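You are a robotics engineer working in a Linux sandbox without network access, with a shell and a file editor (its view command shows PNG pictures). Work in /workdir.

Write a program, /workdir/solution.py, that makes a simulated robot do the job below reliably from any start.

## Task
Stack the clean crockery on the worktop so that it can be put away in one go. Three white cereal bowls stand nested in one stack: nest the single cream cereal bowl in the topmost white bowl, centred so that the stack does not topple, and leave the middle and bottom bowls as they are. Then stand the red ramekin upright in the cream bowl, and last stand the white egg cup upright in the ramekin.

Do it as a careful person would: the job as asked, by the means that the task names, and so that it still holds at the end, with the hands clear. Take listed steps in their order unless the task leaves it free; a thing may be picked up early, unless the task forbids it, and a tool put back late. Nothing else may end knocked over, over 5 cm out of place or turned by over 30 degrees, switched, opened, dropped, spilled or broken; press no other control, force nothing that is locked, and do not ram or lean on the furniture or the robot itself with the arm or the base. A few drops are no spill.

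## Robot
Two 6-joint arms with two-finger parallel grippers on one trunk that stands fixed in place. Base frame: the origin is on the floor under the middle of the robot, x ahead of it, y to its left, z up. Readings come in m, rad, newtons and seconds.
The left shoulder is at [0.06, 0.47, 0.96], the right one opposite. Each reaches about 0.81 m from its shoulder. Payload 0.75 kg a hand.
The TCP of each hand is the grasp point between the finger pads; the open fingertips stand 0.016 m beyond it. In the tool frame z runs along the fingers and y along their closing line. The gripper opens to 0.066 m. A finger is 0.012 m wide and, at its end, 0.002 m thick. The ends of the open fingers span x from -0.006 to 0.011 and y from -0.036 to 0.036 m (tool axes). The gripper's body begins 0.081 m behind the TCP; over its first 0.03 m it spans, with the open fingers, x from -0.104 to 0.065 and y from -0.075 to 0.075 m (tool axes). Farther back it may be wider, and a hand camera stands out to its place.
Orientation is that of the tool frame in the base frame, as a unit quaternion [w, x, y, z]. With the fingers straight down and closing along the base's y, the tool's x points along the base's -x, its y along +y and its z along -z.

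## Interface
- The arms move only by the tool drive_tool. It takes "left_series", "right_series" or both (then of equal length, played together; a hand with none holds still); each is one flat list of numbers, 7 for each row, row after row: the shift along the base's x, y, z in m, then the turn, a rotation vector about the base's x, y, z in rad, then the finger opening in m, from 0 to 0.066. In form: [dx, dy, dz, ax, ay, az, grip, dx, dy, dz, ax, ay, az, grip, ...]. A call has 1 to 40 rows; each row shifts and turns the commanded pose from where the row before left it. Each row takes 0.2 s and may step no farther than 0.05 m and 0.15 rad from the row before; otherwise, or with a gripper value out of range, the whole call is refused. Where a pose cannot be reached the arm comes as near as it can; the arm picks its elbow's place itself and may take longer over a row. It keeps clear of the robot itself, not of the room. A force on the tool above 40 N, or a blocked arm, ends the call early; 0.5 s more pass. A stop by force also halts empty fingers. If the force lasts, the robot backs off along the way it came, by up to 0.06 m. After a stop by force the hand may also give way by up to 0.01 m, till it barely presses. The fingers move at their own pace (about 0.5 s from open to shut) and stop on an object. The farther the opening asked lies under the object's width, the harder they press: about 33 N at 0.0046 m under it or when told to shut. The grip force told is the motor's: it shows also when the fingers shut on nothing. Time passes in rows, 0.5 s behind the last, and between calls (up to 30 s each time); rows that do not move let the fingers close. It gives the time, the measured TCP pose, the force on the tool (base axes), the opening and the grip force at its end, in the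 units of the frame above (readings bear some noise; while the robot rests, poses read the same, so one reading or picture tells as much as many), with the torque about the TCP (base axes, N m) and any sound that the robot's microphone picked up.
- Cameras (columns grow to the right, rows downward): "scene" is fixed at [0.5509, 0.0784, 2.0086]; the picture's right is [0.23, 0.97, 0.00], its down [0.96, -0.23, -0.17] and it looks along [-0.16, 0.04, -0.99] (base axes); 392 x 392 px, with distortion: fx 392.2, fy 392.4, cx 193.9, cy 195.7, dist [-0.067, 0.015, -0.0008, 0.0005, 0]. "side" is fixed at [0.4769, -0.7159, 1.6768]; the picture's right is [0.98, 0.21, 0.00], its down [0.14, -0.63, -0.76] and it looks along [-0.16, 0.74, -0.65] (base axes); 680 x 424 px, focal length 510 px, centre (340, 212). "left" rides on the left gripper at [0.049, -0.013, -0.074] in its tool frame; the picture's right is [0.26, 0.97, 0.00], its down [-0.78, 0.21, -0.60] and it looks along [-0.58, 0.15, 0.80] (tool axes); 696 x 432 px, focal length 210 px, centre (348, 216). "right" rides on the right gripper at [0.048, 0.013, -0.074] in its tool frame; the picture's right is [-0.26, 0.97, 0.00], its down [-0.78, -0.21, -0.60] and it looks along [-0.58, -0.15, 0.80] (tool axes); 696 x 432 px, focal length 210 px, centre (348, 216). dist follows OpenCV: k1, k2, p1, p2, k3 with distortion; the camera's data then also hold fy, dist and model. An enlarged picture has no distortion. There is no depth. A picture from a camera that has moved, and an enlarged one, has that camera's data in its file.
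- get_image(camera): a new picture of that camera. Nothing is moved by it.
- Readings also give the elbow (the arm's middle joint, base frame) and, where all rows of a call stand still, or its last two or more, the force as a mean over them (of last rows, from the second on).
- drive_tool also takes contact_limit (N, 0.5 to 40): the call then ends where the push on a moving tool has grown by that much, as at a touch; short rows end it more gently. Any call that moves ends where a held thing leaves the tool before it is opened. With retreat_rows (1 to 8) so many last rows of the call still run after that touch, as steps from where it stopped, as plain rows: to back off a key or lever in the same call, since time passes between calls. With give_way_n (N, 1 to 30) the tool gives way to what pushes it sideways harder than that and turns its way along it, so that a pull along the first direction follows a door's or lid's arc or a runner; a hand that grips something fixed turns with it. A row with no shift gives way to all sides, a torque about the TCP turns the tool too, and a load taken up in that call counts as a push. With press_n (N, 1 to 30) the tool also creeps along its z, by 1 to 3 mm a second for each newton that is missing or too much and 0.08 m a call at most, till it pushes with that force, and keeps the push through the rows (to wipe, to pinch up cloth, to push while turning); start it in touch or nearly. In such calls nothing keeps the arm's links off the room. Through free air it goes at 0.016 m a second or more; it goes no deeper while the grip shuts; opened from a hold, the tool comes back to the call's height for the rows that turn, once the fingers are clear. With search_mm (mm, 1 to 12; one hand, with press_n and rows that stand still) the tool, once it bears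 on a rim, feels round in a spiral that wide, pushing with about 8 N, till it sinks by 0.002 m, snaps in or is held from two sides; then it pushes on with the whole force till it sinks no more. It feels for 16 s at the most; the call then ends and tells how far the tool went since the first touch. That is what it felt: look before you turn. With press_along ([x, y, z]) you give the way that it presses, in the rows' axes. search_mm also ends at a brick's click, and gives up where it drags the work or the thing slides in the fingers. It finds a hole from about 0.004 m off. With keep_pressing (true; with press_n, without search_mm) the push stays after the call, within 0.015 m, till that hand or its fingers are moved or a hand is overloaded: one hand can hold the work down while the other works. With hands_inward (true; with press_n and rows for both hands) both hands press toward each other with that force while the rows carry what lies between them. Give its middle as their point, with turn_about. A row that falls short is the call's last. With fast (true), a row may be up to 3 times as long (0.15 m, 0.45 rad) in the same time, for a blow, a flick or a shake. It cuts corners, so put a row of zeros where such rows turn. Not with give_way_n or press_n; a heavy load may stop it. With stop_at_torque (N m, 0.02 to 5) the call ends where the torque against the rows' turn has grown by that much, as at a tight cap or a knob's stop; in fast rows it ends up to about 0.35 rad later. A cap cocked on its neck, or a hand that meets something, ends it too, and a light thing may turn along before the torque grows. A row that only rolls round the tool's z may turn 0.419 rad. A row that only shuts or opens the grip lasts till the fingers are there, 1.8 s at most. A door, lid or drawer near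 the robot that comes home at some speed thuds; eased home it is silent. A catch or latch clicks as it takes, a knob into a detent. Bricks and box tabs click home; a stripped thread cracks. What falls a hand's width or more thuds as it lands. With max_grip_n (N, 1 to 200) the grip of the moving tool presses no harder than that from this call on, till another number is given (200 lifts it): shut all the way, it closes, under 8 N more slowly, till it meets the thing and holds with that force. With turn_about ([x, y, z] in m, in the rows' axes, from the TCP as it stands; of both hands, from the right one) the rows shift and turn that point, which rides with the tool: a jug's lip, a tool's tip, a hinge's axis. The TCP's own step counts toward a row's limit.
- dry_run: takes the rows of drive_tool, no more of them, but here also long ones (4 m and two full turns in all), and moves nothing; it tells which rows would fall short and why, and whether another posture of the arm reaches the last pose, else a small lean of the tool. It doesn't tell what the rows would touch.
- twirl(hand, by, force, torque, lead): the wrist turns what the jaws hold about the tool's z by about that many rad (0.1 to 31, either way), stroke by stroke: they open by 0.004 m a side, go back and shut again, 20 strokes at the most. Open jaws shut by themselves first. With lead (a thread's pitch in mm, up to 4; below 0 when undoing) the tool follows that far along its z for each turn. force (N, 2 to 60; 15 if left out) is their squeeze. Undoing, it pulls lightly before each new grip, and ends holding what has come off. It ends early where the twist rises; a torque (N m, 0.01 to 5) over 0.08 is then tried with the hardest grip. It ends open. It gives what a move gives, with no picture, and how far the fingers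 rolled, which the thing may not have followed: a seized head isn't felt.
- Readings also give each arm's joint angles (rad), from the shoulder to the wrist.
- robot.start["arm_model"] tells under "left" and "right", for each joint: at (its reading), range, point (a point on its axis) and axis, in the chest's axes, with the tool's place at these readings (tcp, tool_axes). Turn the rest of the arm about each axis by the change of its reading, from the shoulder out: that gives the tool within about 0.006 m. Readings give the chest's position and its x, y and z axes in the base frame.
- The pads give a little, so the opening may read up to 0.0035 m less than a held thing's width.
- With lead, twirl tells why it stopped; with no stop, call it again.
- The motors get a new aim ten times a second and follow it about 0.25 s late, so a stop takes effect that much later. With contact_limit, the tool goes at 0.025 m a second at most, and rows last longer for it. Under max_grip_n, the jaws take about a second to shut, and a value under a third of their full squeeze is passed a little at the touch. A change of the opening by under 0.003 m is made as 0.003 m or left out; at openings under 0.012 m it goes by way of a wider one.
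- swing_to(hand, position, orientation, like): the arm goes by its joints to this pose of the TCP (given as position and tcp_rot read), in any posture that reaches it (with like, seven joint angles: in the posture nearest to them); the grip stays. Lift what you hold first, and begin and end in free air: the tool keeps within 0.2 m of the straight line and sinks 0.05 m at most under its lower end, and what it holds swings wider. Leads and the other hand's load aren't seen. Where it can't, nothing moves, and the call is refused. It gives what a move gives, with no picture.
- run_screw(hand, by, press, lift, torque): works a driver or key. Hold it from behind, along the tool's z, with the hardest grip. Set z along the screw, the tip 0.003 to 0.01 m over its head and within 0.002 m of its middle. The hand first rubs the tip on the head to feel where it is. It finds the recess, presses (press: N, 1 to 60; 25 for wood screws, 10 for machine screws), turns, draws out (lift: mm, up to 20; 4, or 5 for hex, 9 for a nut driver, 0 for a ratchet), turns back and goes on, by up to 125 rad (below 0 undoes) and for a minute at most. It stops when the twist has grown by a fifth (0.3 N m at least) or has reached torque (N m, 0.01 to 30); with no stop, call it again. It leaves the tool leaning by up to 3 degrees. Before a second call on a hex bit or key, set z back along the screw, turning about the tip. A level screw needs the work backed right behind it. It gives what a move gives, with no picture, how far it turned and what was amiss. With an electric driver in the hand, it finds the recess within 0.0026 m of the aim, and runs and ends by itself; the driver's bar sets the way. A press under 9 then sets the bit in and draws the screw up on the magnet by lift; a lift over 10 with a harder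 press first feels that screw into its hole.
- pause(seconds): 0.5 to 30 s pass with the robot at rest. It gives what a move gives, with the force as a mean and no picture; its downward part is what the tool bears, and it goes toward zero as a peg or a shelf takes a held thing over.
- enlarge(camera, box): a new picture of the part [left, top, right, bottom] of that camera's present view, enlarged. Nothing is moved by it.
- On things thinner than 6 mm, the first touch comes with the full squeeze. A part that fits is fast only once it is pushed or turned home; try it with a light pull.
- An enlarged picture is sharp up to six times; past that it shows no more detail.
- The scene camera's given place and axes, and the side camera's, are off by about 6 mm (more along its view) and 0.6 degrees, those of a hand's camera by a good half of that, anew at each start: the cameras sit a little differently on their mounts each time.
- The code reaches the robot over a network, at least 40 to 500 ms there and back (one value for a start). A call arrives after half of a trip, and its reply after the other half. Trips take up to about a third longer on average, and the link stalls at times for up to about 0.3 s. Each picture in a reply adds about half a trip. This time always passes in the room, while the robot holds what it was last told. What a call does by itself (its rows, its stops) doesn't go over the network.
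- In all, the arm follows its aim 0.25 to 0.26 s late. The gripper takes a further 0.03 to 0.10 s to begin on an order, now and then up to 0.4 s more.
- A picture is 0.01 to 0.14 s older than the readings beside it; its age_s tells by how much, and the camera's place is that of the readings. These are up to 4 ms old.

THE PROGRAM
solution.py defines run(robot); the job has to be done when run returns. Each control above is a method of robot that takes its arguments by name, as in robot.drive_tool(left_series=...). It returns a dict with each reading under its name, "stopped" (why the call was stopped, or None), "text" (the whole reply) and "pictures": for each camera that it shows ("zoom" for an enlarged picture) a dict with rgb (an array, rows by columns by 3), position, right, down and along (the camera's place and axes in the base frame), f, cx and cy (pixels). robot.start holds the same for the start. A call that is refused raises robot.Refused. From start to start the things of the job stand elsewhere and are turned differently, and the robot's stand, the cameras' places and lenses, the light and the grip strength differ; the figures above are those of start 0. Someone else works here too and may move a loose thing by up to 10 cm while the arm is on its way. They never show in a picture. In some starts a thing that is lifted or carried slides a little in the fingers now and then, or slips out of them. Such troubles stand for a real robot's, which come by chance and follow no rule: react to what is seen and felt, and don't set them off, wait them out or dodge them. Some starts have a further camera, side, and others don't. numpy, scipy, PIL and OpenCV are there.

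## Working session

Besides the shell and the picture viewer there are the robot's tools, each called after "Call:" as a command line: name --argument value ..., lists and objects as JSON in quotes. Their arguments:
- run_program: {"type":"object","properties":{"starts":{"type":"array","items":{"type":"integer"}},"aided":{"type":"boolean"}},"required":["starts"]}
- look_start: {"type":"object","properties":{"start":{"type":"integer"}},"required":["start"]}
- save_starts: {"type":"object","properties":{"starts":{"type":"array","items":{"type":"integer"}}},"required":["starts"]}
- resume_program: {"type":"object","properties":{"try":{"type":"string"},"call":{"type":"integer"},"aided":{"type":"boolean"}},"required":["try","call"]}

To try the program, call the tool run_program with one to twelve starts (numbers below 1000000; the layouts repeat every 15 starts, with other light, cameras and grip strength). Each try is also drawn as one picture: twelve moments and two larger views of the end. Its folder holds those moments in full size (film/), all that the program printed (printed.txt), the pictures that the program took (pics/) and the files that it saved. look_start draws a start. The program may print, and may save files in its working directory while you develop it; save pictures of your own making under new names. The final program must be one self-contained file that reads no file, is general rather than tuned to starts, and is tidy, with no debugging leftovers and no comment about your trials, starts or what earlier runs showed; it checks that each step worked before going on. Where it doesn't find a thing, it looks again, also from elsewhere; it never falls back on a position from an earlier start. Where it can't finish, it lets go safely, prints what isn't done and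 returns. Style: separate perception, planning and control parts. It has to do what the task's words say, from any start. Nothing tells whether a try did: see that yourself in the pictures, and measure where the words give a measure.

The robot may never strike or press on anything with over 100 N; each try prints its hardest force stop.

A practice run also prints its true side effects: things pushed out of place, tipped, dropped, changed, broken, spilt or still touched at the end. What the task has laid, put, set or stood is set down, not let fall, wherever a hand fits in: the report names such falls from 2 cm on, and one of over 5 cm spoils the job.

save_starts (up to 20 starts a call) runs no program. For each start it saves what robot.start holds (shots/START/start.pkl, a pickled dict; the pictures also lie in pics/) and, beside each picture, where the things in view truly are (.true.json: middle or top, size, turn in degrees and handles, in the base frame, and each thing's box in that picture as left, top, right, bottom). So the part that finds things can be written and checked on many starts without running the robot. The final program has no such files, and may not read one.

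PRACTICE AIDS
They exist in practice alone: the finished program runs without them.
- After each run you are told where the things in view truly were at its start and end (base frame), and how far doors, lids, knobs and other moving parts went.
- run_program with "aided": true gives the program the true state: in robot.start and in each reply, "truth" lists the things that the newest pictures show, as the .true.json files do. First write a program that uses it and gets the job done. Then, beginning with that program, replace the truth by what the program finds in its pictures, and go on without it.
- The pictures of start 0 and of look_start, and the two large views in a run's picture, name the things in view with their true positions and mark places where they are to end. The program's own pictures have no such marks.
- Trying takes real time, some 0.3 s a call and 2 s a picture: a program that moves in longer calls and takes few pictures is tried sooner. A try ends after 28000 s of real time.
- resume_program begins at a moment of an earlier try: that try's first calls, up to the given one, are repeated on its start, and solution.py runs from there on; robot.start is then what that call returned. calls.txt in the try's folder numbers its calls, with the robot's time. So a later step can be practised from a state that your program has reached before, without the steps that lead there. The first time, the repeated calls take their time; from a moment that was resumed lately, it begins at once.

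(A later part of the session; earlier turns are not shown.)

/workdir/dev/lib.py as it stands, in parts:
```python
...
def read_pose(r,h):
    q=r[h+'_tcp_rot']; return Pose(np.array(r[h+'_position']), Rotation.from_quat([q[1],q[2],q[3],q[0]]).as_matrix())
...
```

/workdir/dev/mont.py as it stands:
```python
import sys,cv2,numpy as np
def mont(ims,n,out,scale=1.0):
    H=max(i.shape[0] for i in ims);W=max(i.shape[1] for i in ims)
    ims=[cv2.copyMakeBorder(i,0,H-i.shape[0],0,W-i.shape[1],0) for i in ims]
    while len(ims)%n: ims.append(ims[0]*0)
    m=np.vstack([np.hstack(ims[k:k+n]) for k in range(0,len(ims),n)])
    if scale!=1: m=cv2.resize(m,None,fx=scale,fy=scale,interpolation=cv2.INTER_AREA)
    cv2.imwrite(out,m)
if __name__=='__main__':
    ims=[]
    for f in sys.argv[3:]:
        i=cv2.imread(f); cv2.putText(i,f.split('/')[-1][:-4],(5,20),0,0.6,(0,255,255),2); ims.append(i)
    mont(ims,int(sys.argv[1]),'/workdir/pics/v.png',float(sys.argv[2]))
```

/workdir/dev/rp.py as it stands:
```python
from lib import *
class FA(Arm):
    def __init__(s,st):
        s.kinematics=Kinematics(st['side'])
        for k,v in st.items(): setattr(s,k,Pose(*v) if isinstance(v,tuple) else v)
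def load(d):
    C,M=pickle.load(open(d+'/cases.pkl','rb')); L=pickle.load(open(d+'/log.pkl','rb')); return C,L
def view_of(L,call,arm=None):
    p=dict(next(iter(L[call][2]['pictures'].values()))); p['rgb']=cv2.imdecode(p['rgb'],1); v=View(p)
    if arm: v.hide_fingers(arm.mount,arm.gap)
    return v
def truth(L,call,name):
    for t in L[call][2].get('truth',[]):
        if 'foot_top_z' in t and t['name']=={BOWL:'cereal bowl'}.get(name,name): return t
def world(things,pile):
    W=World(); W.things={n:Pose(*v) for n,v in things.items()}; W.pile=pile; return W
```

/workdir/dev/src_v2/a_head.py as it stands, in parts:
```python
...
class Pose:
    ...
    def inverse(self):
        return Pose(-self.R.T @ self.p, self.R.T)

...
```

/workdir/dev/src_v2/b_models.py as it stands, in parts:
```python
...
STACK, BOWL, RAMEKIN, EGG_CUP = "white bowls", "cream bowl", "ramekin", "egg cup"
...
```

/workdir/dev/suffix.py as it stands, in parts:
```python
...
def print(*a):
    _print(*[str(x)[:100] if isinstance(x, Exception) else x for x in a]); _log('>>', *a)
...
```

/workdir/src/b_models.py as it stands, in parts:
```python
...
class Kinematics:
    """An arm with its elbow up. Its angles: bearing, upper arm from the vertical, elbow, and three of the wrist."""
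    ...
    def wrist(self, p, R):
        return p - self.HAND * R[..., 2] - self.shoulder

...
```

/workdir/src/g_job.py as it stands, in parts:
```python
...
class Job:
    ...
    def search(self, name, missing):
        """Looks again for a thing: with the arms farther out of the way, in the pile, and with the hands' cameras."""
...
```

Call:
run_program --starts '[20,29,28,6,9,26]' --aided true

```text
start 20: the program ran to its end; ended at 235 s after 128 calls; force stops 0; side effects: none; picture: runs/009_start20/film.png
truly, at the start (base frame, m): cereal bowl middle [0.472, 0.166, 0.944], turned 4.0 degrees; cereal bowl top [0.423, -0.03, 0.967], turned -90.0 degrees; ramekin middle [0.349, -0.268, 0.933], turned 63.0 degrees; bowl top [0.472, 0.166, 0.918], turned 4.0 degrees; egg cup middle [0.606, -0.161, 0.941], turned 97.0 degrees; ramekin top [0.349, -0.268, 0.918], turned 63.0 degrees; right hotplate lid middle [0.567, 0.625, 0.904], turned to -0.0 degrees (shut 0.0, open 88.0)
truly, at the end (base frame, m): cereal bowl middle [0.425, -0.032, 1.018], turned -1.0 degrees; cereal bowl top [0.423, -0.03, 0.967], turned -90.0 degrees; ramekin middle [0.425, -0.032, 1.022], turned 81.0 degrees; bowl top [0.425, -0.032, 0.992], turned -1.0 degrees; egg cup middle [0.428, -0.03, 1.038], turned 114.0 degrees; ramekin top [0.425, -0.032, 1.007], turned 81.0 degrees; right hotplate lid middle [0.567, 0.625, 0.904], turned to -0.0 degrees (shut 0.0, open 88.0)
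truly, parts that move: right hotplate lid turns from 0 (shut) to 88 (open) degrees: -0 at the start, -0 to -0 on the way, -0 at the end; salt mill head turns from 0 (shut) to 360 (open) degrees: 0 at the start, 0 to 0 on the way, 0 at the end
t12 PICK cream bowl left cost 2.1 depth 18 skew 10
t76 PICK ramekin right cost 4.7 depth 18 skew 20
Setback: the right arm stopped in row 8 (right hand): the held thing left the tool; the commanded pose is now
t104 PICK ramekin right cost 4.4 depth 18 skew 20
t167 PICK egg cup right cost 1.6 depth 18 skew -45
t185 slid [-2.9  0.2  4.8] [-0.   5.1 -0.1] depth 13.4
t195 slid [ 3.5 -0.3 -3.7] [0.6 0.3 0.6] depth 18.4
Done: all is stacked.
end t235 calls 129 pictures 48 cpu 34

start 29: the program ran to its end; ended at 344 s after 177 calls; force stops 0; side effects: none; picture: runs/009_start29/film.png
truly, at the start (base frame, m): cereal bowl middle [0.512, 0.136, 0.944], turned 16.0 degrees; cereal bowl top [0.355, -0.13, 0.967], turned -90.0 degrees; ramekin middle [0.394, -0.265, 0.933], turned -94.0 degrees; bowl top [0.512, 0.136, 0.918], turned 16.0 degrees; egg cup middle [0.573, -0.26, 0.941], turned 152.0 degrees; ramekin top [0.394, -0.265, 0.918], turned -94.0 degrees; right hotplate lid middle [0.567, 0.525, 0.904], turned to -0.0 degrees (shut 0.0, open 88.0); cereal bowl middle [0.355, -0.13, 0.993], turned -90.0 degrees; cereal bowl middle [0.355, -0.13, 0.969], turned -90.0 degrees; cereal bowl middle [0.355, -0.13, 0.944], turned -90.0 degrees
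truly, at the end (base frame, m): cereal bowl middle [0.358, -0.131, 1.018], turned -24.0 degrees; ramekin middle [0.358, -0.131, 1.022], turned -171.0 degrees; bowl top [0.358, -0.131, 0.992], turned -24.0 degrees; egg cup middle [0.357, -0.132, 1.038], turned 172.0 degrees; ramekin top [0.358, -0.13, 1.007], turned -171.0 degrees; right hotplate lid middle [0.567, 0.525, 0.904], turned to -0.0 degrees (shut 0.0, open 88.0); cereal bowl middle [0.355, -0.13, 0.993], turned -90.0 degrees
truly, parts that move: right hotplate lid turns from 0 (shut) to 88 (open) degrees: -0 at the start, -0 to -0 on the way, -0 at the end; salt mill head turns from 0 (shut) to 360 (open) degrees: 0 at the start, 0 to 0 on the way, 0 at the end
t15 PICK cream bowl left cost 4.2 depth 15 skew -40
t37 slid [-5.6 -0.5  6.9] [ 0.2 -0.7 -0. ] depth 4.1
Setback: the cream bowl has slid down the fingers
t45 slid [ 1.  -0.1 -1.1] [10.6  1.1  8.7] depth 4.8
t80 PICK cream bowl left cost 4.0 depth 18 skew -30
Setback: the cream bowl doesn't sit in the hand as it should
t100 slid [-0.8 -0.8  1.3] [14.6 -9.4  8.6] depth 15.2
t107 slid [-11.7   0.   20. ] [5.2 2.  3.2] depth -2.3
t113 slid [-4.6  0.   7.8] [ 4.9 -0.5  2.9] depth -8.5
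t136 PICK cream bowl right cost 3.3 depth 18 skew 20
t146 slid [ 2.1 -2.4  3.7] [-0.8 -1.6 -0.7] depth 14.8
t158 slid [-2.7  0.  -7.3] [ 2.8  1.6 -1. ] depth 22.4
t165 slid [-1.8 -0.  -4.7] [ 1.6  1.3 -0.5] depth 27.1
t170 slid [ 2.2 -0.1  5.9] [-0.2  0.6  0.1] depth 21.2
t192 slid [ 1.8 -0.1  5. ] [-1.7 -1.2  0.6] depth 16.0
Setback: the cream bowl doesn't stand in the pile as it should
t213 missing [('cream bowl', 'TRUE [ 358. -131. 1018.] tilt 0')]
t220 missing [('cream bowl', 'TRUE [ 358. -131. 1018.] tilt 0')]
t220 missing [('cream bowl', 'TRUE [ 358. -131. 1018.] tilt 0')]
t238 PICK ramekin right cost 1.0 depth 22 skew -0
t258 slid [-0.2 -0.3  6.9] [1.3 0.6 0.2] depth 14.2
t295 PICK egg cup right cost 0.3 depth 21 skew 20
Done: all is stacked.
end t344 calls 178 pictures 74 cpu 74

start 28: the program ran to its end; ended at 259 s after 136 calls; force stops 1, the hardest at 40 N; side effects: none; picture: runs/009_start28/film.png
truly, at the start (base frame, m): cereal bowl middle [0.517, 0.062, 0.944], turned 131.0 degrees; cereal bowl top [0.39, -0.16, 0.967], turned -90.0 degrees; ramekin middle [0.358, -0.313, 0.933], turned 66.0 degrees; bowl top [0.517, 0.062, 0.918], turned 131.0 degrees; egg cup middle [0.537, -0.321, 0.941], turned 45.0 degrees; ramekin top [0.358, -0.313, 0.918], turned 66.0 degrees; cereal bowl middle [0.39, -0.16, 0.993], turned -90.0 degrees; cereal bowl middle [0.39, -0.16, 0.969], turned -90.0 degrees; cereal bowl middle [0.39, -0.16, 0.944], turned -90.0 degrees; right hotplate lid middle [0.567, 0.575, 0.904], turned to -0.0 degrees (shut 0.0, open 88.0)
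truly, at the end (base frame, m): cereal bowl middle [0.389, -0.161, 1.018], turned 107.0 degrees; cereal bowl top [0.39, -0.16, 0.967], turned -90.0 degrees; ramekin middle [0.388, -0.161, 1.022], turned 109.0 degrees; bowl top [0.389, -0.161, 0.992], turned 107.0 degrees; egg cup middle [0.389, -0.16, 1.038], turned 100.0 degrees; ramekin top [0.388, -0.161, 1.007], turned 109.0 degrees; right hotplate lid middle [0.567, 0.575, 0.904], turned to -0.0 degrees (shut 0.0, open 88.0); cereal bowl middle [0.39, -0.16, 0.993], turned -90.0 degrees; cereal bowl middle [0.39, -0.16, 0.969], turned -90.0 degrees
truly, parts that move: right hotplate lid turns from 0 (shut) to 88 (open) degrees: -0 at the start, -0 to -0 on the way, -0 at the end; salt mill head turns from 0 (shut) to 360 (open) degrees: 0 at the start, 0 to 0 on the way, 0 at the end
t17 PICK cream bowl left cost 6.0 depth 15 skew -40
Setback: the left arm stopped in row 3 (left hand): the force on the tool passed its limit at 40 N (the readi
t79 PICK cream bowl left cost 6.2 depth 15 skew -40
t136 missing [('ramekin', 'TRUE [ 358. -313.  933.] tilt 0')]
t142 missing [('ramekin', 'TRUE [ 358. -313.  933.] tilt 0')]
t151 PICK ramekin right cost 1.1 depth 22 skew -0
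t211 PICK egg cup right cost 0.2 depth 21 skew 20
Done: all is stacked.
end t259 calls 137 pictures 55 cpu 39

start 6: the program ran to its end; ended at 449 s after 270 calls; force stops 0; side effects: none; picture: runs/009_start6/film.png
truly, at the start (base frame, m): cereal bowl middle [0.498, -0.007, 0.944], turned 139.0 degrees; cereal bowl top [0.44, -0.212, 0.967], turned -90.0 degrees; ramekin middle [0.379, -0.402, 0.933], turned 175.0 degrees; bowl top [0.498, -0.007, 0.918], turned 139.0 degrees; egg cup middle [0.487, -0.392, 0.941], turned -129.0 degrees; ramekin top [0.379, -0.402, 0.918], turned 175.0 degrees; cereal bowl middle [0.44, -0.212, 0.993], turned -90.0 degrees; cereal bowl middle [0.44, -0.212, 0.969], turned -90.0 degrees; cereal bowl middle [0.44, -0.212, 0.944], turned -90.0 degrees; right hotplate lid middle [0.617, 0.575, 0.904], turned to -0.0 degrees (shut 0.0, open 88.0)
truly, at the end (base frame, m): cereal bowl middle [0.44, -0.212, 1.018], turned 148.0 degrees; cereal bowl top [0.44, -0.212, 0.967], turned -90.0 degrees; ramekin middle [0.44, -0.212, 1.022], turned -158.0 degrees; bowl top [0.44, -0.212, 0.992], turned 148.0 degrees; egg cup middle [0.44, -0.212, 1.038], turned -99.0 degrees; ramekin top [0.44, -0.212, 1.007], turned -158.0 degrees; cereal bowl middle [0.44, -0.212, 0.993], turned -90.0 degrees; cereal bowl middle [0.44, -0.212, 0.969], turned -90.0 degrees; right hotplate lid middle [0.617, 0.575, 0.904], turned to -0.0 degrees (shut 0.0, open 88.0); cereal bowl middle [0.44, -0.212, 0.944], turned -90.0 degrees
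truly, parts that move: right hotplate lid turns from 0 (shut) to 88 (open) degrees: -0 at the start, -0 to -0 on the way, -0 at the end; right unit top drawer slides from 0 (shut) to 420 (open) mm: 0 at the start, 0 to 0 on the way, 0 at the end; salt mill head turns from 0 (shut) to 360 (open) degrees: 0 at the start, 0 to 0 on the way, 0 at the end
t19 PICK cream bowl right cost 2.4 depth 18 skew -10
Setback: the cream bowl is not where it was
t40 PICK cream bowl right cost 4.5 depth 15 skew -40
Setback: the pile is not where it was
t93 PICK cream bowl right cost 4.8 depth 15 skew -40
Setback: the pile is not where it was
t144 PICK cream bowl right cost 4.7 depth 15 skew -40
Setback: the pile is not where it was
t196 PICK cream bowl right cost 4.8 depth 15 skew -40
Setback: the pile is not where it was
t250 PICK cream bowl right cost 4.8 depth 15 skew -40
Setback: the pile is not where it was
t306 PICK cream bowl right cost 4.8 depth 15 skew -40
t330 slid [-3.3 -0.3  4.4] [1.7 0.8 0.9] depth 8.1
t364 PICK ramekin right cost 1.1 depth 22 skew 0
pile moved [15.8 27.   0. ]
t409 PICK egg cup right cost 0.3 depth 21 skew 20
Done: all is stacked.
end t449 calls 271 pictures 102 cpu 45

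start 9: the program ran to its end; ended at 301 s after 155 calls; force stops 0; side effects: none; picture: runs/009_start9/film.png
truly, at the start (base frame, m): cereal bowl middle [0.412, 0.048, 0.944], turned 115.0 degrees; cereal bowl top [0.39, -0.26, 0.967], turned -90.0 degrees; ramekin middle [0.328, -0.416, 0.933], turned -83.0 degrees; bowl top [0.412, 0.048, 0.918], turned 115.0 degrees; egg cup middle [0.55, -0.329, 0.941], turned 154.0 degrees; ramekin top [0.328, -0.416, 0.918], turned -83.0 degrees; cereal bowl middle [0.39, -0.26, 0.993], turned -90.0 degrees; cereal bowl middle [0.39, -0.26, 0.969], turned -90.0 degrees; cereal bowl middle [0.39, -0.26, 0.944], turned -90.0 degrees; right hotplate lid middle [0.567, 0.525, 0.904], turned to -0.0 degrees (shut 0.0, open 88.0)
truly, at the end (base frame, m): cereal bowl middle [0.39, -0.262, 1.018], turned 96.0 degrees; cereal bowl top [0.39, -0.26, 0.967], turned -90.0 degrees; ramekin middle [0.39, -0.261, 1.022], turned -164.0 degrees; bowl top [0.39, -0.262, 0.992], turned 96.0 degrees; egg cup middle [0.39, -0.262, 1.038], turned 175.0 degrees; ramekin top [0.39, -0.261, 1.007], turned -164.0 degrees; cereal bowl middle [0.39, -0.26, 0.993], turned -90.0 degrees; cereal bowl middle [0.39, -0.26, 0.969], turned -90.0 degrees; cereal bowl middle [0.39, -0.26, 0.944], turned -90.0 degrees; right hotplate lid middle [0.567, 0.525, 0.904], turned to -0.0 degrees (shut 0.0, open 88.0)
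truly, parts that move: right hotplate lid turns from 0 (shut) to 88 (open) degrees: -0 at the start, -0 to -0 on the way, -0 at the end; right unit top drawer slides from 0 (shut) to 420 (open) mm: 0 at the start, 0 to 0 on the way, 0 at the end; salt mill head turns from 0 (shut) to 360 (open) degrees: 0 at the start, 0 to 0 on the way, 0 at the end
Setback: the cream bowl is not where it was
t36 PICK cream bowl right cost 4.0 depth 15 skew -40
t105 PICK ramekin right cost 0.9 depth 22 skew -0
t122 slid [ 0.6 -0.1 10.4] [ 2.4 -0.1 -0.4] depth 11.7
Setback: the ramekin has slid down the fingers
t150 missing [('ramekin', 'TRUE [ 329. -416.  933.] tilt 0')]
t157 missing [('ramekin', 'TRUE [ 329. -416.  933.] tilt 0')]
t165 PICK ramekin right cost 0.9 depth 22 skew -0
Setback: the right arm stopped in row 10 (right hand): the held thing left the tool; the commanded pose is no
t191 PICK ramekin right cost 0.9 depth 22 skew -0
t251 PICK egg cup right cost 1.2 depth 22 skew 5
Done: all is stacked.
end t301 calls 156 pictures 65 cpu 30

start 26: the program ran to its end; ended at 340 s after 180 calls; force stops 0; side effects: none; picture: runs/009_start26/film.png
truly, at the start (base frame, m): cereal bowl middle [0.594, 0.227, 0.944], turned -173.0 degrees; cereal bowl top [0.529, -0.03, 0.967], turned -90.0 degrees; ramekin middle [0.427, -0.175, 0.933], turned -169.0 degrees; bowl top [0.594, 0.227, 0.918], turned -173.0 degrees; egg cup middle [0.559, -0.254, 0.941], turned -90.0 degrees; ramekin top [0.427, -0.175, 0.918], turned -169.0 degrees; right hotplate lid middle [0.617, 0.625, 0.904], turned to -0.0 degrees (shut 0.0, open 88.0)
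truly, at the end (base frame, m): cereal bowl middle [0.529, -0.029, 1.018], turned 162.0 degrees; cereal bowl top [0.529, -0.03, 0.967], turned -90.0 degrees; ramekin middle [0.53, -0.029, 1.022], turned -169.0 degrees; bowl top [0.529, -0.029, 0.992], turned 162.0 degrees; egg cup middle [0.531, -0.028, 1.038], turned -81.0 degrees; ramekin top [0.53, -0.029, 1.007], turned -169.0 degrees; right hotplate lid middle [0.617, 0.625, 0.904], turned to -0.0 degrees (shut 0.0, open 88.0)
truly, parts that move: right hotplate lid turns from 0 (shut) to 88 (open) degrees: -0 at the start, -0 to -0 on the way, -0 at the end; right unit top drawer slides from 0 (shut) to 420 (open) mm: 0 at the start, 0 to 0 on the way, 0 at the end; salt mill head turns from 0 (shut) to 360 (open) degrees: 0 at the start, 0 to 0 on the way, 0 at the end
t13 PICK cream bowl left cost 4.6 depth 15 skew -40
Setback: the pile is not where it was
t48 slid [-1.9  0.2  2.4] [-4.8 -0.3 -3.8] depth 11.4
t74 PICK cream bowl left cost 4.7 depth 15 skew -40
t145 PICK ramekin right cost 10.9 depth 12 skew 30
Setback: the right arm stopped in row 9 (right hand): the held thing left the tool; the commanded pose is now
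t186 PICK ramekin right cost 11.2 depth 12 skew 30
Setback: the right arm stopped in row 10 (right hand): the held thing left the tool; the commanded pose is no
t226 PICK ramekin right cost 11.2 depth 12 skew 30
t288 PICK egg cup right cost 2.7 depth 17 skew -50
Done: all is stacked.
end t340 calls 181 pictures 66 cpu 78
```

```bash
cd /workdir; grep -n "^P\|>>" runs/009_start6/dev.txt | sed -n 1,32p | cut -c1-230; echo; grep -n "^P\|>>" runs/009_start26/dev.txt | sed -n 5,16p | cut -c1-230; echo; sed -n 1,45p runs/009_start28/dev.txt | cut -c1-250
```

```text
3:P1 survey missing [] {'white': [431.0, -203.0, 0], 'cream': [488.0, 1.0, 0], 'ramek': [367.0, -394.0, 0], 'egg c': [476.0, -387.0, 0]} ['TRUE [498.  -7. 944.] tilt 0', 'TRUE [ 379. -402.  933.] tilt 0', 'TRUE [ 487. -392.  941.]
7:P2 locate True cream 0.99/148 fits 1 offset [-5.9  6.8 -4. ] change [-5.9  6.8 -4. ] twist [-2.3  0.7  0.9] 
8:>> t19 PICK cream bowl right cost 2.4 depth 18 skew -10
10:P3 locate False cream 0.19/144 fits 5 offset [-5.9  6.8 -4. ] change [0. 0. 0.] twist [-2.3  0.7  0.9] TRUE [534.  49. 944.] tilt 0
11:>> Setback: the cream bowl is not where it was
14:P4 survey missing [] {'cream': [528.0, 57.0, 0], 'ramek': [367.0, -394.0, 0], 'egg c': [476.0, -387.0, 0]} ['TRUE [534.  49. 944.] tilt 0', 'TRUE [ 379. -402.  933.] tilt 0', 'TRUE [ 487. -392.  941.] tilt 0']
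17:P5 locate True cream 1.00/105 fits 1 offset [-6.4  7.7 -9. ] change [-0.5  0.9 -5. ] twist [-2.1  1.3  1. ] 
18:>> t40 PICK cream bowl right cost 4.5 depth 15 skew -40
21:P6 locate True cream 0.97/134 fits 1 offset [-6.8  8.4 -9.4] change [-0.3  0.7 -0.4] twist [-2.1  1.   1. ] 
24:P7 locate True cream 0.97/187 fits 1 offset [-7.4  9.4 -8.5] change [-0.6  1.   0.9] twist [-2.   1.   1.1] 
26:P8 grip True cream 1.00/178 fits 1 centre [526.9  56.9 944.3] tilt 0.7 slid [-0.2 -2.2 -0.2] [0.3 0.2 1.1] depth 14.0 TRUE [533.  49. 944.] tilt 1
28:P9 grip True cream 0.99/165 fits 1 centre [522.9  55.8 968.6] tilt 5.9 slid [-0.1 -0.3 -0. ] [-0.4  0.5  0.1] depth 13.9 TRUE [529.  46. 969.] tilt 6
31:P10 grip True cream 0.99/171 fits 1 centre [520.   25.4 983.6] tilt 0.7 slid [-0.1 -0.1  0. ] [0.2 0.1 0.3] depth 13.8 TRUE [527.  17. 984.] tilt 1
34:P11 grip True cream 0.95/161 fits 1 centre [ 430.6 -202.3 1103.1] tilt 0.7 slid [-0.6 -0.2  1.1] [0.4 0.4 0. ] depth 12.5 TRUE [ 440. -212. 1104.] tilt 0
35:P11 locate False white 0.00/0 fits 5 offset [-7.4  9.4 -8.5] change [0. 0. 0.] twist [-2.   1.   1.1] 
36:>> Setback: the pile is not where it was
37:P12 grip True cream 0.99/156 fits 1 centre [ 431.4 -201.8 1102.1] tilt 0.2 slid [-0.4  0.   1.1] [ 0.1 -0.3 -0.7] depth 11.6 TRUE [ 440. -212. 1103.] tilt 0
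39:P13 grip True cream 0.99/159 fits 1 centre [529.   52.4 977.9] tilt 0.5 slid [ 0.   0.  -0.1] [0.1 0.  0.1] depth 11.7 TRUE [536.  44. 977.] tilt 1
44:P14 grip True cream 0.99/155 fits 1 centre [528.3  57.  954.3] tilt 0.3 slid [0. 0. 0.] [-0.  0. -0.] depth 11.6 TRUE [535.  49. 954.] tilt 0
49:P15 survey missing [] {'cream': [527.0, 55.0, 0], 'ramek': [367.0, -394.0, 0], 'egg c': [476.0, -387.0, 0]} ['TRUE [536.  49. 944.] tilt 0', 'TRUE [ 379. -402.  933.] tilt 0', 'TRUE [ 487. -392.  941.] tilt 0']
52:P16 locate True cream 1.00/102 fits 1 offset [-9.2  5.5 -8.9] change [-1.8 -3.8 -0.4] twist [-2.1  0.9  1. ] 
53:>> t93 PICK cream bowl right cost 4.8 depth 15 skew -40
55:P17 locate True cream 0.98/126 fits 1 offset [-9.8  6.4 -9.3] change [-0.6  0.9 -0.4] twist [-2.   0.7  1.1] 
57:P18 locate True cream 0.95/181 fits 1 offset [-10.1   7.6  -8.5] change [-0.3  1.2  0.8] twist [-1.9  0.8  1.1] 
59:P19 grip True cream 1.00/175 fits 1 centre [526.5  55.5 944.1] tilt 0.1 slid [ 0.9 -1.1 -1. ] [0.  0.2 0.1] depth 13.9 TRUE [535.  49. 944.] tilt 0
61:P20 grip True cream 0.98/170 fits 1 centre [522.9  54.3 972.1] tilt 5.8 slid [-0.1 -0.3 -0.2] [0.1 0.7 0.7] depth 13.9 TRUE [533.  47. 972.] tilt 6
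64:P21 grip True cream 0.98/165 fits 1 centre [519.7  25.  982.7] tilt 0.3 slid [-0.1 -0.   0. ] [0.2 0.  0.3] depth 13.8 TRUE [529.  18. 983.] tilt 0
66:P22 grip True cream 0.98/162 fits 1 centre [ 430.1 -200.5 1108.1] tilt 0.7 slid [-0.1 -0.   0.1] [ 0.2 -0.1  0.2] depth 13.7 TRUE [ 442. -210. 1110.] tilt 1
67:P22 locate False white 0.00/0 fits 5 offset [-10.1   7.6  -8.5] change [0. 0. 0.] twist [-1.9  0.8  1.1] 
68:>> Setback: the pile is not where it was
69:P23 grip True cream 0.98/161 fits 1 centre [ 429.9 -200.6 1108.1] tilt 0.8 slid [-0.  -0.1 -0. ] [-0.  0.  0.] depth 13.7 TRUE [ 441. -210. 1109.] tilt 1
71:P24 grip True cream 0.99/164 fits 1 centre [529.6  47.8 977.9] tilt 0.1 slid [ 0.   0.  -0.1] [ 0.2 -0.   0.2] depth 13.8 TRUE [539.  41. 978.] tilt 0

12:P4 locate True cream 0.97/195 fits 1 offset [ 5.1  5.4 -5.1] change [-0.2 -0.6  0.7] twist [0.3 0.7 0.3] 
14:P5 grip True cream 1.00/172 fits 1 centre [596.1 236.6 944. ] tilt 0.3 slid [-0.8  1.1 -0.2] [ 0.5  0.1 -1. ] depth 14.5 TRUE [593. 228. 944.] tilt 0
17:P6 grip True cream 0.99/169 fits 1 centre [592.6 234.  977.4] tilt 5.0 slid [-0.3  0.4 -0. ] [ 0.4  0.7 -0.3] depth 14.2 TRUE [590. 226. 978.] tilt 5
20:P7 grip True cream 0.91/163 fits 1 centre [590.1 141.  985.5] tilt 0.4 slid [-0.   0.1 -0.1] [-0.1  0.  -0.2] depth 14.3 TRUE [587. 134. 986.] tilt 0
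22:P8 grip True cream 0.93/163 fits 1 centre [ 536.9  -27.6 1105.4] tilt 2.5 slid [-0.  0. -0.] [-0.2  0.  -0.3] depth 14.3 TRUE [ 534.  -32. 1106.] tilt 3
23:P8 locate True white 0.98/12 fits 5 offset [ 7.2  7.4 -5.2] change [ 2.1  2.1 -0.1] twist [0.4 0.9 0.4] 
27:P9 grip True cream 0.93/161 fits 1 centre [ 533.5  -22.1 1069.5] tilt 0.1 slid [-0.  0.  0.] [-0.1  0.  -0.1] depth 14.2 TRUE [ 528.  -29. 1071.] tilt 0
28:P9 locate False white 1.00/9 fits 5 offset [ 7.2  7.4 -5.2] change [0. 0. 0.] twist [0.4 0.9 0.4] 
29:>> Setback: the pile is not where it was
30:P10 grip True cream 0.92/166 fits 1 centre [ 533.4  -22.1 1069.4] tilt 0.2 slid [-0.   0.  -0.1] [ 0.   0.  -0.1] depth 14.3 TRUE [ 528.  -29. 1071.] tilt 0
32:P11 grip True cream 0.99/146 fits 6 centre [596.5 240.4 967.9] tilt 6.0 slid [-1.9  0.2  2.4] [-4.8 -0.3 -3.8] depth 11.4 TRUE [591. 231. 968.] tilt 6
34:P12 grip True cream 1.00/146 fits 1 centre [595.1 235.5 953.3] tilt 0.3 slid [-0.   0.1  0. ] [ 0. -0.  0.] depth 11.3 TRUE [591. 227. 953.] tilt 0

   #1 t3 l rows 7 want [-14.   70.3  11.5] miss [ 0.1 -0.3  0.6]  [ 286.6  539.8 1170. ] gap 66.0 f 0 F [11.  2. 12.]  
   #2 t6 r rows 12 want [ -13.9 -248.7  -46.1] miss [ 0.6 -2.8  0.2]  [ 287.1 -542.9 1169.6] gap 66.0 f 0 F [11. -2. 11.]  
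P1 survey missing [] {'white': [393.0, -147.0, 0], 'cream': [518.0, 73.0, 0], 'ramek': [357.0, -303.0, 0], 'egg c': [539.0, -308.0, 0]} ['TRUE [517.  62. 944.] tilt 0', 'TRUE [ 358. -313.  933.] tilt 0', 'TRUE [ 537. -321.  941.] tilt 0']
   #4 t17 l rows 33 want [ 222.6 -385.2 -114.3] miss [ 0.3 -0.1 -1. ]  [ 509.5  154.5 1054.7] gap 34.1 f 0 F [ 4. -3.  7.]  
P2 locate True cream 0.99/126 fits 1 offset [-1.8  3.2 -0.4] change [-1.8  3.2 -0.4] twist [ 3.3 -0.6 -0.1] 
>> t17 PICK cream bowl left cost 6.0 depth 15 skew -40
   #6 t19 l rows 6 want [  2.   -3.9 -42.9] miss [-2.8 -0.8 -1.2]  [ 508.2  150.7 1009.9] gap 34.1 f 0 F [ 2. -2.  6.]  
   #7 t20 l rows 3 want [2.8 0.8 1.2] miss [-0.2  1.  -1.2]  [ 510.8  152.5 1009.9] gap 34.1 f 0 F [-10.   7.   0.]  
P3 locate True cream 1.00/142 fits 1 offset [-2.7  2.5 -0.5] change [-0.9 -0.7 -0.1] twist [ 3.4 -0.5 -0.2] 
   #9 t23 l rows 10 want [  1.4 -10.6 -37.4] miss [0.1 0.3 1.4]  [512.  142.9 973.8] gap 34.1 f 0 F [ 1. -1.  5.]  
P4 locate True cream 0.99/173 fits 1 offset [-3.1  1.8 -0.6] change [-0.4 -0.7 -0.1] twist [ 3.4 -0.7 -0.2] 
   #11 t25 l rows 3 d [0. 0. 0.] [0. 0. 0.] g0 -> [510.9 142.  973.3] gap 4.7 f 32 F [-2.  2.  3.]  
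P5 grip True cream 1.00/118 fits 1 centre [517.6  72.8 944. ] tilt 0.9 slid [-0.3 -0.6  0. ] [-0.8  0.4 -0.2] depth 13.4 TRUE [515.  63. 945.] tilt 1
   #13 t28 l rows 10 want [ 0.  0. 40.] miss [  0.6  -1.1 -16.3]  [511.5 141.8 996.7] gap 4.3 f 32 F [  1.  -0. -14.]  
   #14 t30 l rows 7 want [-0.6  1.1 16.3] miss [0.8 2.  2.4]  [ 511.7  144.9 1015.4] gap 4.3 f 32 F [  5.  -3. -10.]  
P6 grip True cream 0.98/112 fits 1 centre [518.3  77.4 981.2] tilt 3.5 slid [-0.4 -0.5 -0.1] [-0.7  0.5  0.2] depth 13.1 TRUE [517.  69. 982.] tilt 4
   #16 t33 l rows 8 want [ 13.3 -85.7  -1.2] miss [-0.1  2.5  9.8]  [ 524.9   62.2 1024.3] gap 4.3 f 32 F [-18.  17. -10.]  
   #17 t34 l rows 4 want [ 0.1 -2.5 -9.8] miss [-0.1 -1.   1.1]  [ 524.9   58.7 1015.6] gap 4.3 f 32 F [-16.  15.  -7.]  
P7 grip True cream 0.99/110 fits 1 centre [518.6 -10.9 984.3] tilt 0.2 slid [-0. -0.  0.] [0.1 0.  0.1] depth 13.0 TRUE [517. -19. 984.] tilt 1
   #19 t38 l rows 17 want [-113.5 -138.   118.1] miss [-0.4  0.3 -2. ]  [ 410.9  -78.3 1131. ] gap 4.3 f 32 F [-15.  27. -16.]  
P8 grip True cream 0.88/104 fits 1 centre [ 391.8 -148.9 1107.1] tilt 8.1 slid [-0.1 -0.1  0.1] [ 0.  -0.1  0. ] depth 12.9 TRUE [ 391. -156. 1106.] tilt 8
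P8 locate True white 0.94/40 fits 1 offset [-0.2  5.8 -1.8] change [ 2.9  4.  -1.3] twist [ 3.4 -0.2 -0.2] 
   #21 t41 l rows 9 want [ -2.4  -5.  -31.4] miss [ 1.2 -4.   1.3]  [ 409.6  -86.7 1100.7] gap 4.3 f 32 F [-15.  27. -15.]  
   #22 t43 l rows 3 d [-2.   9.4 12.1] [-0.5  0.2  0.6] g0 -> [ 409.4  -82.8 1085.4] gap 4.3 f 32 F [-16.  30. -18.] stopped in row 3 (left hand): the force on the tool passed its limit at 40 N (the readings are from after the stop); the commanded po
>> Setback: the left arm stopped in row 3 (left hand): the force on the tool passed its limit at 40 N (the readings are from after the stop); the commanded pose is now the measured one
P9 grip True cream 0.83/96 fits 1 centre [ 393.5 -147.5 1054.7] tilt 2.0 slid [ 0.1  0.3 -0. ] [ 0.2 -0.1  0. ] depth 13.1 TRUE [ 390. -159. 1056.] tilt 3
   #24 t49 l rows 24 want [112.1 221.3 -79.5] miss [-0.8  0.4 -3.4]  [ 520.9  139.5 1002.3] gap 4.3 f 32 F [ 4. -3.  5.]  
P10 grip True cream 1.00/112 fits 1 centre [517.4  73.9 970.2] tilt 0.2 slid [-0.1 -0.   0.1] [0.  0.2 0.1] depth 12.9 TRUE [513.  62. 971.] tilt 1
   #26 t51 l rows 7 want [  0.9  -1.3 -14.3] miss [-0.2  0.3  0.3]  [521.6 139.5 988.2] gap 4.3 f 32 F [ 2. -1.  4.]  
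P11 grip True cream 0.99/112 fits 1 centre [518.3  73.6 956. ] tilt 0.1 slid [-0. -0.  0.] [-0.  0.  0.] depth 12.9 TRUE [513.  62. 957.] tilt 1
   #28 t54 l rows 7 want [  0.2  -1.  -16.1] miss [-0.2 -1.3  3.5]  [521.6 137.8 975.4] gap 4.3 f 32 F [ 0. -0.  6.]  
   #29 t55 l rows 3 d [0. 0. 0.] [0. 0. 0.] g14 -> [522.8 137.9 974.5] gap 14.3 f 0 F [ 6. -3.  6.]  
   #30 t58 l rows 10 want [ 2.3 12.4 38. ] miss [-1.2 -1.3 -4. ]  [ 523.9  149.  1008.5] gap 14.3 f 0 F [ -1.   0. -10.]  
   #31 t65 l rows 35 want [-237.4  391.1  160.9] miss [ 3.   4.8 14.1]  [ 289.5  544.9 1183.5] gap 14.3 f 0 F [10.  1.  5.]  
   #32 t67 l rows 7 want [ -3.   -4.8 -14.1] miss [ 1.3 -1.1  0.5]  [ 287.8  539.  1169.9] gap 14.3 f 0 F [12.  2. 12.]  
P12 survey missing [] {'cream': [515.0, 70.0, 0], 'ramek': [358.0, -303.0, 0], 'egg c': [539.0, -308.0, 0]} ['TRUE [513.  59. 944.] tilt 0', 'TRUE [ 358. -313.  933.] tilt 0', 'TRUE [ 537. -321.  941.] tilt 0']
   #34 t78 l rows 33 want [ 217.8 -392.7 -112.3] miss [-3.4 10.7  2. ]  [ 502.2  157.  1059.6] gap 34.4 f 0 F [ 8. -6.  7.]  
   #35 t79 l rows 6 want [  3.4 -10.7  -2. ] miss [-1.9  1.6  5.7]  [ 503.7  147.9 1063.3] gap 34.4 f 0 F [-14.  14.  -6.]  
P13 locate True cream 0.99/124 fits 1 offset [-2.1  3.4 -1.2] change [-2.  -2.5  0.6] twist [ 3.4 -0.9 -0.3] 
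>> t79 PICK cream bowl left cost 6.2 depth 15 skew -40
   #37 t82 l rows 7 want [ 18.4   0.5 -51.5] miss [-1.8 -0.1  0.9]  [ 520.1  149.  1012.9] gap 34.4 f 0 F [ 1. -2.  6.]  
P14 locate True cream 1.00/150 fits 1 offset [-2.8  3.8 -1.5] change [-0.6  0.4 -0.3] twist [ 3.5 -0.7 -0.3] 
   #39 t85 l rows 10 want [  0.9 -10.5 -39.3] miss [-0.2 -0.4  0.8]  [520.7 138.9 974.2] gap 34.4 f 0 F [ 2. -2.  7.]  
P15 locate True cream 0.99/167 fits 1 offset [-3.3  3.2 -1.7] change [-0.5 -0.6 -0.1] twist [ 3.4 -0.8 -0.4] 
   #41 t87 l rows 3 d [0. 0. 0.] [0. 0. 0.] g0 -> [520.4 138.6 973.8] gap 4.7 f 31 F [-2.  1.  5.]  
```

```bash
cd /workdir/dev && cat > t14.py <<'E'
from rp import *
import re
rows=[]
for d in sorted(glob.glob('../runs/00[789]_*')):
    C,L=load(d); txt=open(d+'/dev.txt').read(); out=[]
    for kind,n,call,st,things,pile,args in C:
        if kind=='locate' and st['held']==BOWL:
            arm=FA(st); cam=arm.grip.inverse()@arm.mount
            m=re.search(rf'^P{n} locate \w+ white ([\d.]+)/(\d+)',txt,re.M)
            out.append((np.hypot(*cam.p[:2])*1e3,(cam.p[2]-.068)*1e3,int(m.group(2))))
    if out: rows.append((out[-1][0],d[8:],out[-1][1],[o[2] for o in out]))
for r in sorted(rows): print('%.0f %s h%.0f'%r[:3],r[3])
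# force vs span
S=[]
for d in sorted(glob.glob('../runs/00[789]_*')):
    L=pickle.load(open(d+'/log.pkl','rb'))
    for n,k,r in L:
        if n=='drive_tool':
            h='left' if 'left_series' in k else 'right'; P=read_pose(r,h); K=Kinematics(h)
            S.append((np.linalg.norm(K.wrist(P.p,P.R)),np.linalg.norm(r[h+'_ft_force']),r[h+'_finger_force']>10))
S=np.array(S)
for a in np.arange(0.46,0.6,0.01):
    k=(S[:,0]>=a)&(S[:,0]<a+0.01)
    if k.any(): print('%.2f n%d'%(a,k.sum()),np.percentile(S[k,1],[50,90,100]).round())
E
python3 t14.py
```

```text
89 008_start20 h69 [72, 72, 72, 78, 84]
91 008_start27 h76 [72, 82, 86, 96, 96]
91 007_start7 h77 [71, 74, 68, 85, 90, 96]
92 008_start19 h94 [42, 44, 54, 62, 56, 67]
93 009_start20 h65 [65, 71, 89, 101, 92]
93 007_start0 h75 [72, 72, 90, 104, 109]
94 009_start6 h93 [0, 0, 8, 0, 0, 10, 12, 16, 22, 18]
94 008_start23 h69 [70, 91, 93, 97, 85]
95 008_start34 h75 [78, 71, 92, 96, 102]
95 008_start30 h78 [68, 89, 101, 104, 110]
96 008_start24 h72 [58, 88, 98, 104, 98]
100 009_start26 h85 [12, 9, 21, 24, 37, 40, 38]
103 009_start29 h54 [46, 74, 65, 72, 72, 76, 72, 76]
110 009_start9 h71 [38, 59, 66, 70, 76, 83]
111 008_start17 h75 [62, 66, 63, 68, 71]
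113 007_start11 h79 [57, 48, 64, 60, 71]
115 008_start25 h78 [50, 59, 68, 62, 75]
117 007_start1 h62 [109, 149, 150, 158, 154, 164]
117 009_start28 h78 [40, 38, 46, 57, 66, 71]
118 007_start3 h71 [94, 101, 97, 122, 113]
119 008_start29 h77 [49, 72, 78, 90, 98]
125 008_start31 h44 [73, 80, 98, 114, 110]
126 008_start21 h30 [52, 66, 76, 83, 90]
129 007_start13 h20 [37, 62, 82, 86, 89]
0.46 n298 [14. 17. 20.]
0.47 n45 [14. 20. 22.]
0.48 n65 [11. 20. 24.]
0.49 n43 [18. 22. 26.]
0.50 n70 [18. 22. 24.]
0.51 n93 [18. 23. 26.]
0.52 n59 [22. 25. 29.]
0.53 n112 [18. 26. 31.]
0.54 n129 [18. 27. 31.]
0.55 n140 [20. 29. 33.]
0.56 n106 [25. 32. 34.]
0.57 n76 [25. 32. 36.]
0.58 n156 [20. 35. 39.]
0.59 n6 [22. 29. 32.]
```

```bash
cd /workdir && grep -n "^P\|>>" runs/009_start29/dev.txt | sed -n 5,52p | cut -c1-200
```

```text
11:P4 locate True cream 1.00/136 fits 1 offset [  9.4 -14.7  -2.5] change [-0.4  0.2  0.2] twist [4.6 1.2 0.7] 
15:P5 locate True cream 0.98/171 fits 1 offset [  9.6 -15.6  -1.5] change [ 0.2 -0.8  1. ] twist [4.8 1.3 0.7] 
18:P6 locate True cream 0.98/166 fits 1 offset [  9.4 -15.7  -1.3] change [-0.2 -0.1  0.3] twist [4.8 1.4 0.7] 
20:P7 grip True cream 0.99/131 fits 1 centre [527.1 127.1 944.2] tilt 0.4 slid [-0.4 -0.2  0.3] [0.3 0.2 0.5] depth 12.6 TRUE [512. 136. 944.] tilt 0
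23:P8 grip True cream 0.99/110 fits 6 centre [527.8 128.  970.6] tilt 5.3 slid [-5.6 -0.5  6.9] [ 0.2 -0.7 -0. ] depth 4.1 TRUE [514. 137. 970.] tilt 5
25:P9 grip True cream 0.98/107 fits 1 centre [468.2  12.8 989.2] tilt 0.8 slid [-0.4 -0.   0.4] [ 0.8 -0.   0.7] depth 3.6 TRUE [452.  24. 987.] tilt 1
26:>> Setback: the cream bowl has slid down the fingers
27:P10 grip True cream 0.98/106 fits 1 centre [468.3  12.8 989.3] tilt 0.9 slid [ 0.  0. -0.] [ 0.1 -0.   0. ] depth 3.6 TRUE [452.  24. 987.] tilt 1
29:P11 grip True cream 0.94/103 fits 6 centre [524.6 134.5 953.5] tilt 13.9 slid [ 1.  -0.1 -1.1] [10.6  1.1  8.7] depth 4.8 TRUE [511. 142. 951.] tilt 14
31:P12 grip True cream 0.94/98 fits 6 centre [524.7 132.4 951.9] tilt 5.0 slid [ 1.6 -0.1 -1.8] [3.7 0.1 2.9] depth 6.6 TRUE [511. 136. 946.] tilt 4
37:P13 survey missing [] {'cream': [525.0, 120.0, 0], 'ramek': [407.0, -287.0, 0], 'egg c': [591.0, -278.0, 0]} ['TRUE [510. 130. 944.] tilt 0', 'TRUE [ 394. -265.  933.] tilt 0', 'TRUE [ 573. -260.  
39:P14 locate True cream 1.00/124 fits 1 offset [ 14.3 -16.7   0.3] change [ 4.8 -1.   1.6] twist [3.7 1.8 0.7] 
41:P15 locate True cream 1.00/133 fits 1 offset [ 11.1 -14.5  -1.5] change [-3.1  2.2 -1.7] twist [4.1 1.8 0.7] 
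42:>> t80 PICK cream bowl left cost 4.0 depth 18 skew -30
45:P16 locate True cream 0.99/140 fits 1 offset [  8.5 -14.3  -2.5] change [-2.6  0.3 -1. ] twist [4.4 1.7 0.4] 
47:P17 locate True cream 1.00/153 fits 1 offset [  8.6 -14.1  -2.8] change [ 0.1  0.1 -0.3] twist [4.4 1.5 0.4] 
49:P18 locate True cream 0.98/174 fits 1 offset [  8.6 -14.7  -2.7] change [ 0.  -0.6  0.1] twist [4.4 1.2 0.4] 
51:P19 grip True cream 0.99/137 fits 1 centre [524.9 121.4 944.4] tilt 0.4 slid [ 0.  -2.   0.3] [-0.2 -0.1 -0.3] depth 17.0 TRUE [510. 131. 944.] tilt 0
54:P20 grip True cream 0.99/124 fits 1 centre [524.8 122.1 983. ] tilt 2.6 slid [-0.4 -0.4 -0.2] [-1.8  0.3 -0.3] depth 16.9 TRUE [511. 132. 983.] tilt 3
57:P21 grip False cream 0.44/112 fits 6 centre [524.8 122.1 983. ] tilt 2.6 slid [0. 0. 0.] [0. 0. 0.] depth 16.9 TRUE [451.  22. 953.] tilt 17
58:>> Setback: the cream bowl doesn't sit in the hand as it should
59:P22 grip True cream 0.51/111 fits 6 centre [458.5  11.1 965.7] tilt 19.2 slid [-0.8 -0.8  1.3] [14.6 -9.4  8.6] depth 15.2 TRUE [451.  22. 953.] tilt 17
61:P23 grip True cream 0.77/93 fits 6 centre [550.9 -72.8 945.5] tilt 6.4 slid [-11.7   0.   20. ] [5.2 2.  3.2] depth -2.3 TRUE [528. -54. 949.] tilt 9
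64:P24 grip True cream 0.78/78 fits 6 centre [550.8 -63.7 942.6] tilt 5.7 slid [-4.6  0.   7.8] [ 4.9 -0.5  2.9] depth -8.5 TRUE [522. -39. 949.] tilt 9
69:P25 survey missing [] {'cream': [536.0, -48.0, 0], 'ramek': [407.0, -287.0, 0], 'egg c': [591.0, -278.0, 0]} ['TRUE [521. -36. 944.] tilt 0', 'TRUE [ 394. -265.  933.] tilt 0', 'TRUE [ 573. -260.  
71:P26 locate True cream 1.00/90 fits 3 offset [ 18.3 -12.5   0.4] change [ 18.3 -12.5   0.4] twist [ 3.5  0.7 -1.4] 
72:>> t136 PICK cream bowl right cost 3.3 depth 18 skew 20
76:P27 locate True cream 0.98/99 fits 1 offset [ 19.6 -13.1  -0.1] change [ 1.3 -0.7 -0.5] twist [ 3.6  0.8 -1.5] 
78:P28 locate True cream 0.95/104 fits 1 offset [ 20.3 -13.6  -0.1] change [ 0.7 -0.5 -0. ] twist [ 3.8  0.8 -1.5] 
80:P29 grip True cream 0.82/75 fits 6 centre [534.6 -47.1 941.7] tilt 2.1 slid [ 2.1 -2.4  3.7] [-0.8 -1.6 -0.7] depth 14.8 TRUE [522. -38. 944.] tilt 1
82:P30 grip True cream 0.79/82 fits 6 centre [535.1 -50.9 970.9] tilt 3.2 slid [-0.4 -0.2 -0.2] [-1.2  0.2  0.9] depth 15.1 TRUE [523. -41. 973.] tilt 4
85:P31 grip True cream 0.79/79 fits 6 centre [536.4 -85.4 987.7] tilt 3.7 slid [-2.7  0.  -7.3] [ 2.8  1.6 -1. ] depth 22.4 TRUE [525. -77. 984.] tilt 2
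87:P32 grip True cream 0.91/77 fits 6 centre [ 367.4 -144.8 1117. ] tilt 1.6 slid [-1.8 -0.  -4.7] [ 1.6  1.3 -0.5] depth 27.1 TRUE [ 355. -132. 1111.] tilt 2
88:P32 locate True white 0.96/46 fits 1 offset [ 22.4 -10.9  -0.2] change [ 2.1  2.7 -0. ] twist [ 4.   3.  -1.7] 
90:P33 grip True cream 0.80/58 fits 6 centre [ 367.7 -140.4 1073.5] tilt 0.7 slid [ 2.2 -0.1  5.9] [-0.2  0.6  0.1] depth 21.2 TRUE [ 355. -130. 1069.] tilt 5
91:P33 locate True white 0.87/74 fits 1 offset [ 22.6 -11.5  -0.1] change [ 0.2 -0.5  0.1] twist [ 4.   3.3 -1.7] 
93:P34 grip True cream 0.86/58 fits 6 centre [ 368.9 -142.8 1077.4] tilt 0.3 slid [ 0.1 -0.1  0.1] [-0.  0. -0.] depth 21.1 TRUE [ 356. -131. 1073.] tilt 5
94:P34 locate True white 0.87/65 fits 1 offset [ 22.6 -11.4  -0. ] change [0.  0.1 0. ] twist [ 4.2  3.4 -1.7] 
97:P35 grip True cream 0.71/57 fits 6 centre [ 369.8 -143.  1049.6] tilt 0.3 slid [ 0. -0.  0.] [-0.1  0.1  0. ] depth 21.0 TRUE [ 357. -132. 1045.] tilt 6
98:P35 locate True white 0.84/72 fits 5 offset [ 21.8 -13.5  -0.1] change [-0.8 -2.2 -0.1] twist [ 4.5  3.  -1.6] 
100:P36 grip True cream 0.73/57 fits 6 centre [ 368.4 -143.6 1049.7] tilt 0.5 slid [ 0. -0. -0.] [-0.1  0.2  0. ] depth 21.0 TRUE [ 357. -131. 1045.] tilt 5
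101:P36 locate True white 0.84/72 fits 1 offset [ 21.3 -14.3  -0.2] change [-0.5 -0.7 -0.1] twist [ 4.8  2.7 -1.6] 
104:P37 grip True cream 0.64/56 fits 6 centre [ 371.  -140.7 1032.2] tilt 1.7 slid [ 1.8 -0.1  5. ] [-1.7 -1.2  0.6] depth 16.0 TRUE [ 359. -130. 1030.] tilt 4
105:P37 locate True white 0.88/76 fits 1 offset [ 20.2 -15.5  -0.3] change [-1.1 -1.2 -0.1] twist [ 5.1  2.2 -1.5] 
107:P38 grip True cream 0.81/59 fits 6 centre [ 369.6 -142.5 1037.5] tilt 0.6 slid [ 0.  -0.   0.1] [ 0.1 -0.7 -0. ] depth 15.9 TRUE [ 359. -131. 1034.] tilt 2
108:P38 locate True white 0.94/72 fits 1 offset [ 19.7 -15.8  -0.4] change [-0.6 -0.3 -0.1] twist [ 5.2  1.8 -1.4] 
110:P39 grip True cream 0.86/55 fits 6 centre [ 369.6 -142.7 1030.4] tilt 0.5 slid [ 0.  -0.   0.1] [-0.  -0.1  0. ] depth 15.8 TRUE [ 359. -131. 1027.] tilt 1
111:P39 locate True white 0.95/76 fits 1 offset [ 19.4 -15.7  -0.5] change [-0.2  0.1 -0.1] twist [ 5.1  1.6 -1.4] 
```

```bash
cd /workdir && python3 dev/mont.py 3 0.66 $(ls runs/009_start29/f0{20,21,22,23,24,28,29,30,31,32,33,35,37,39}_meas.jpg runs/009_start29/f028_loc.jpg runs/009_start6/f011_meas.jpg 2>/dev/null)
```

```text
(no output)
```

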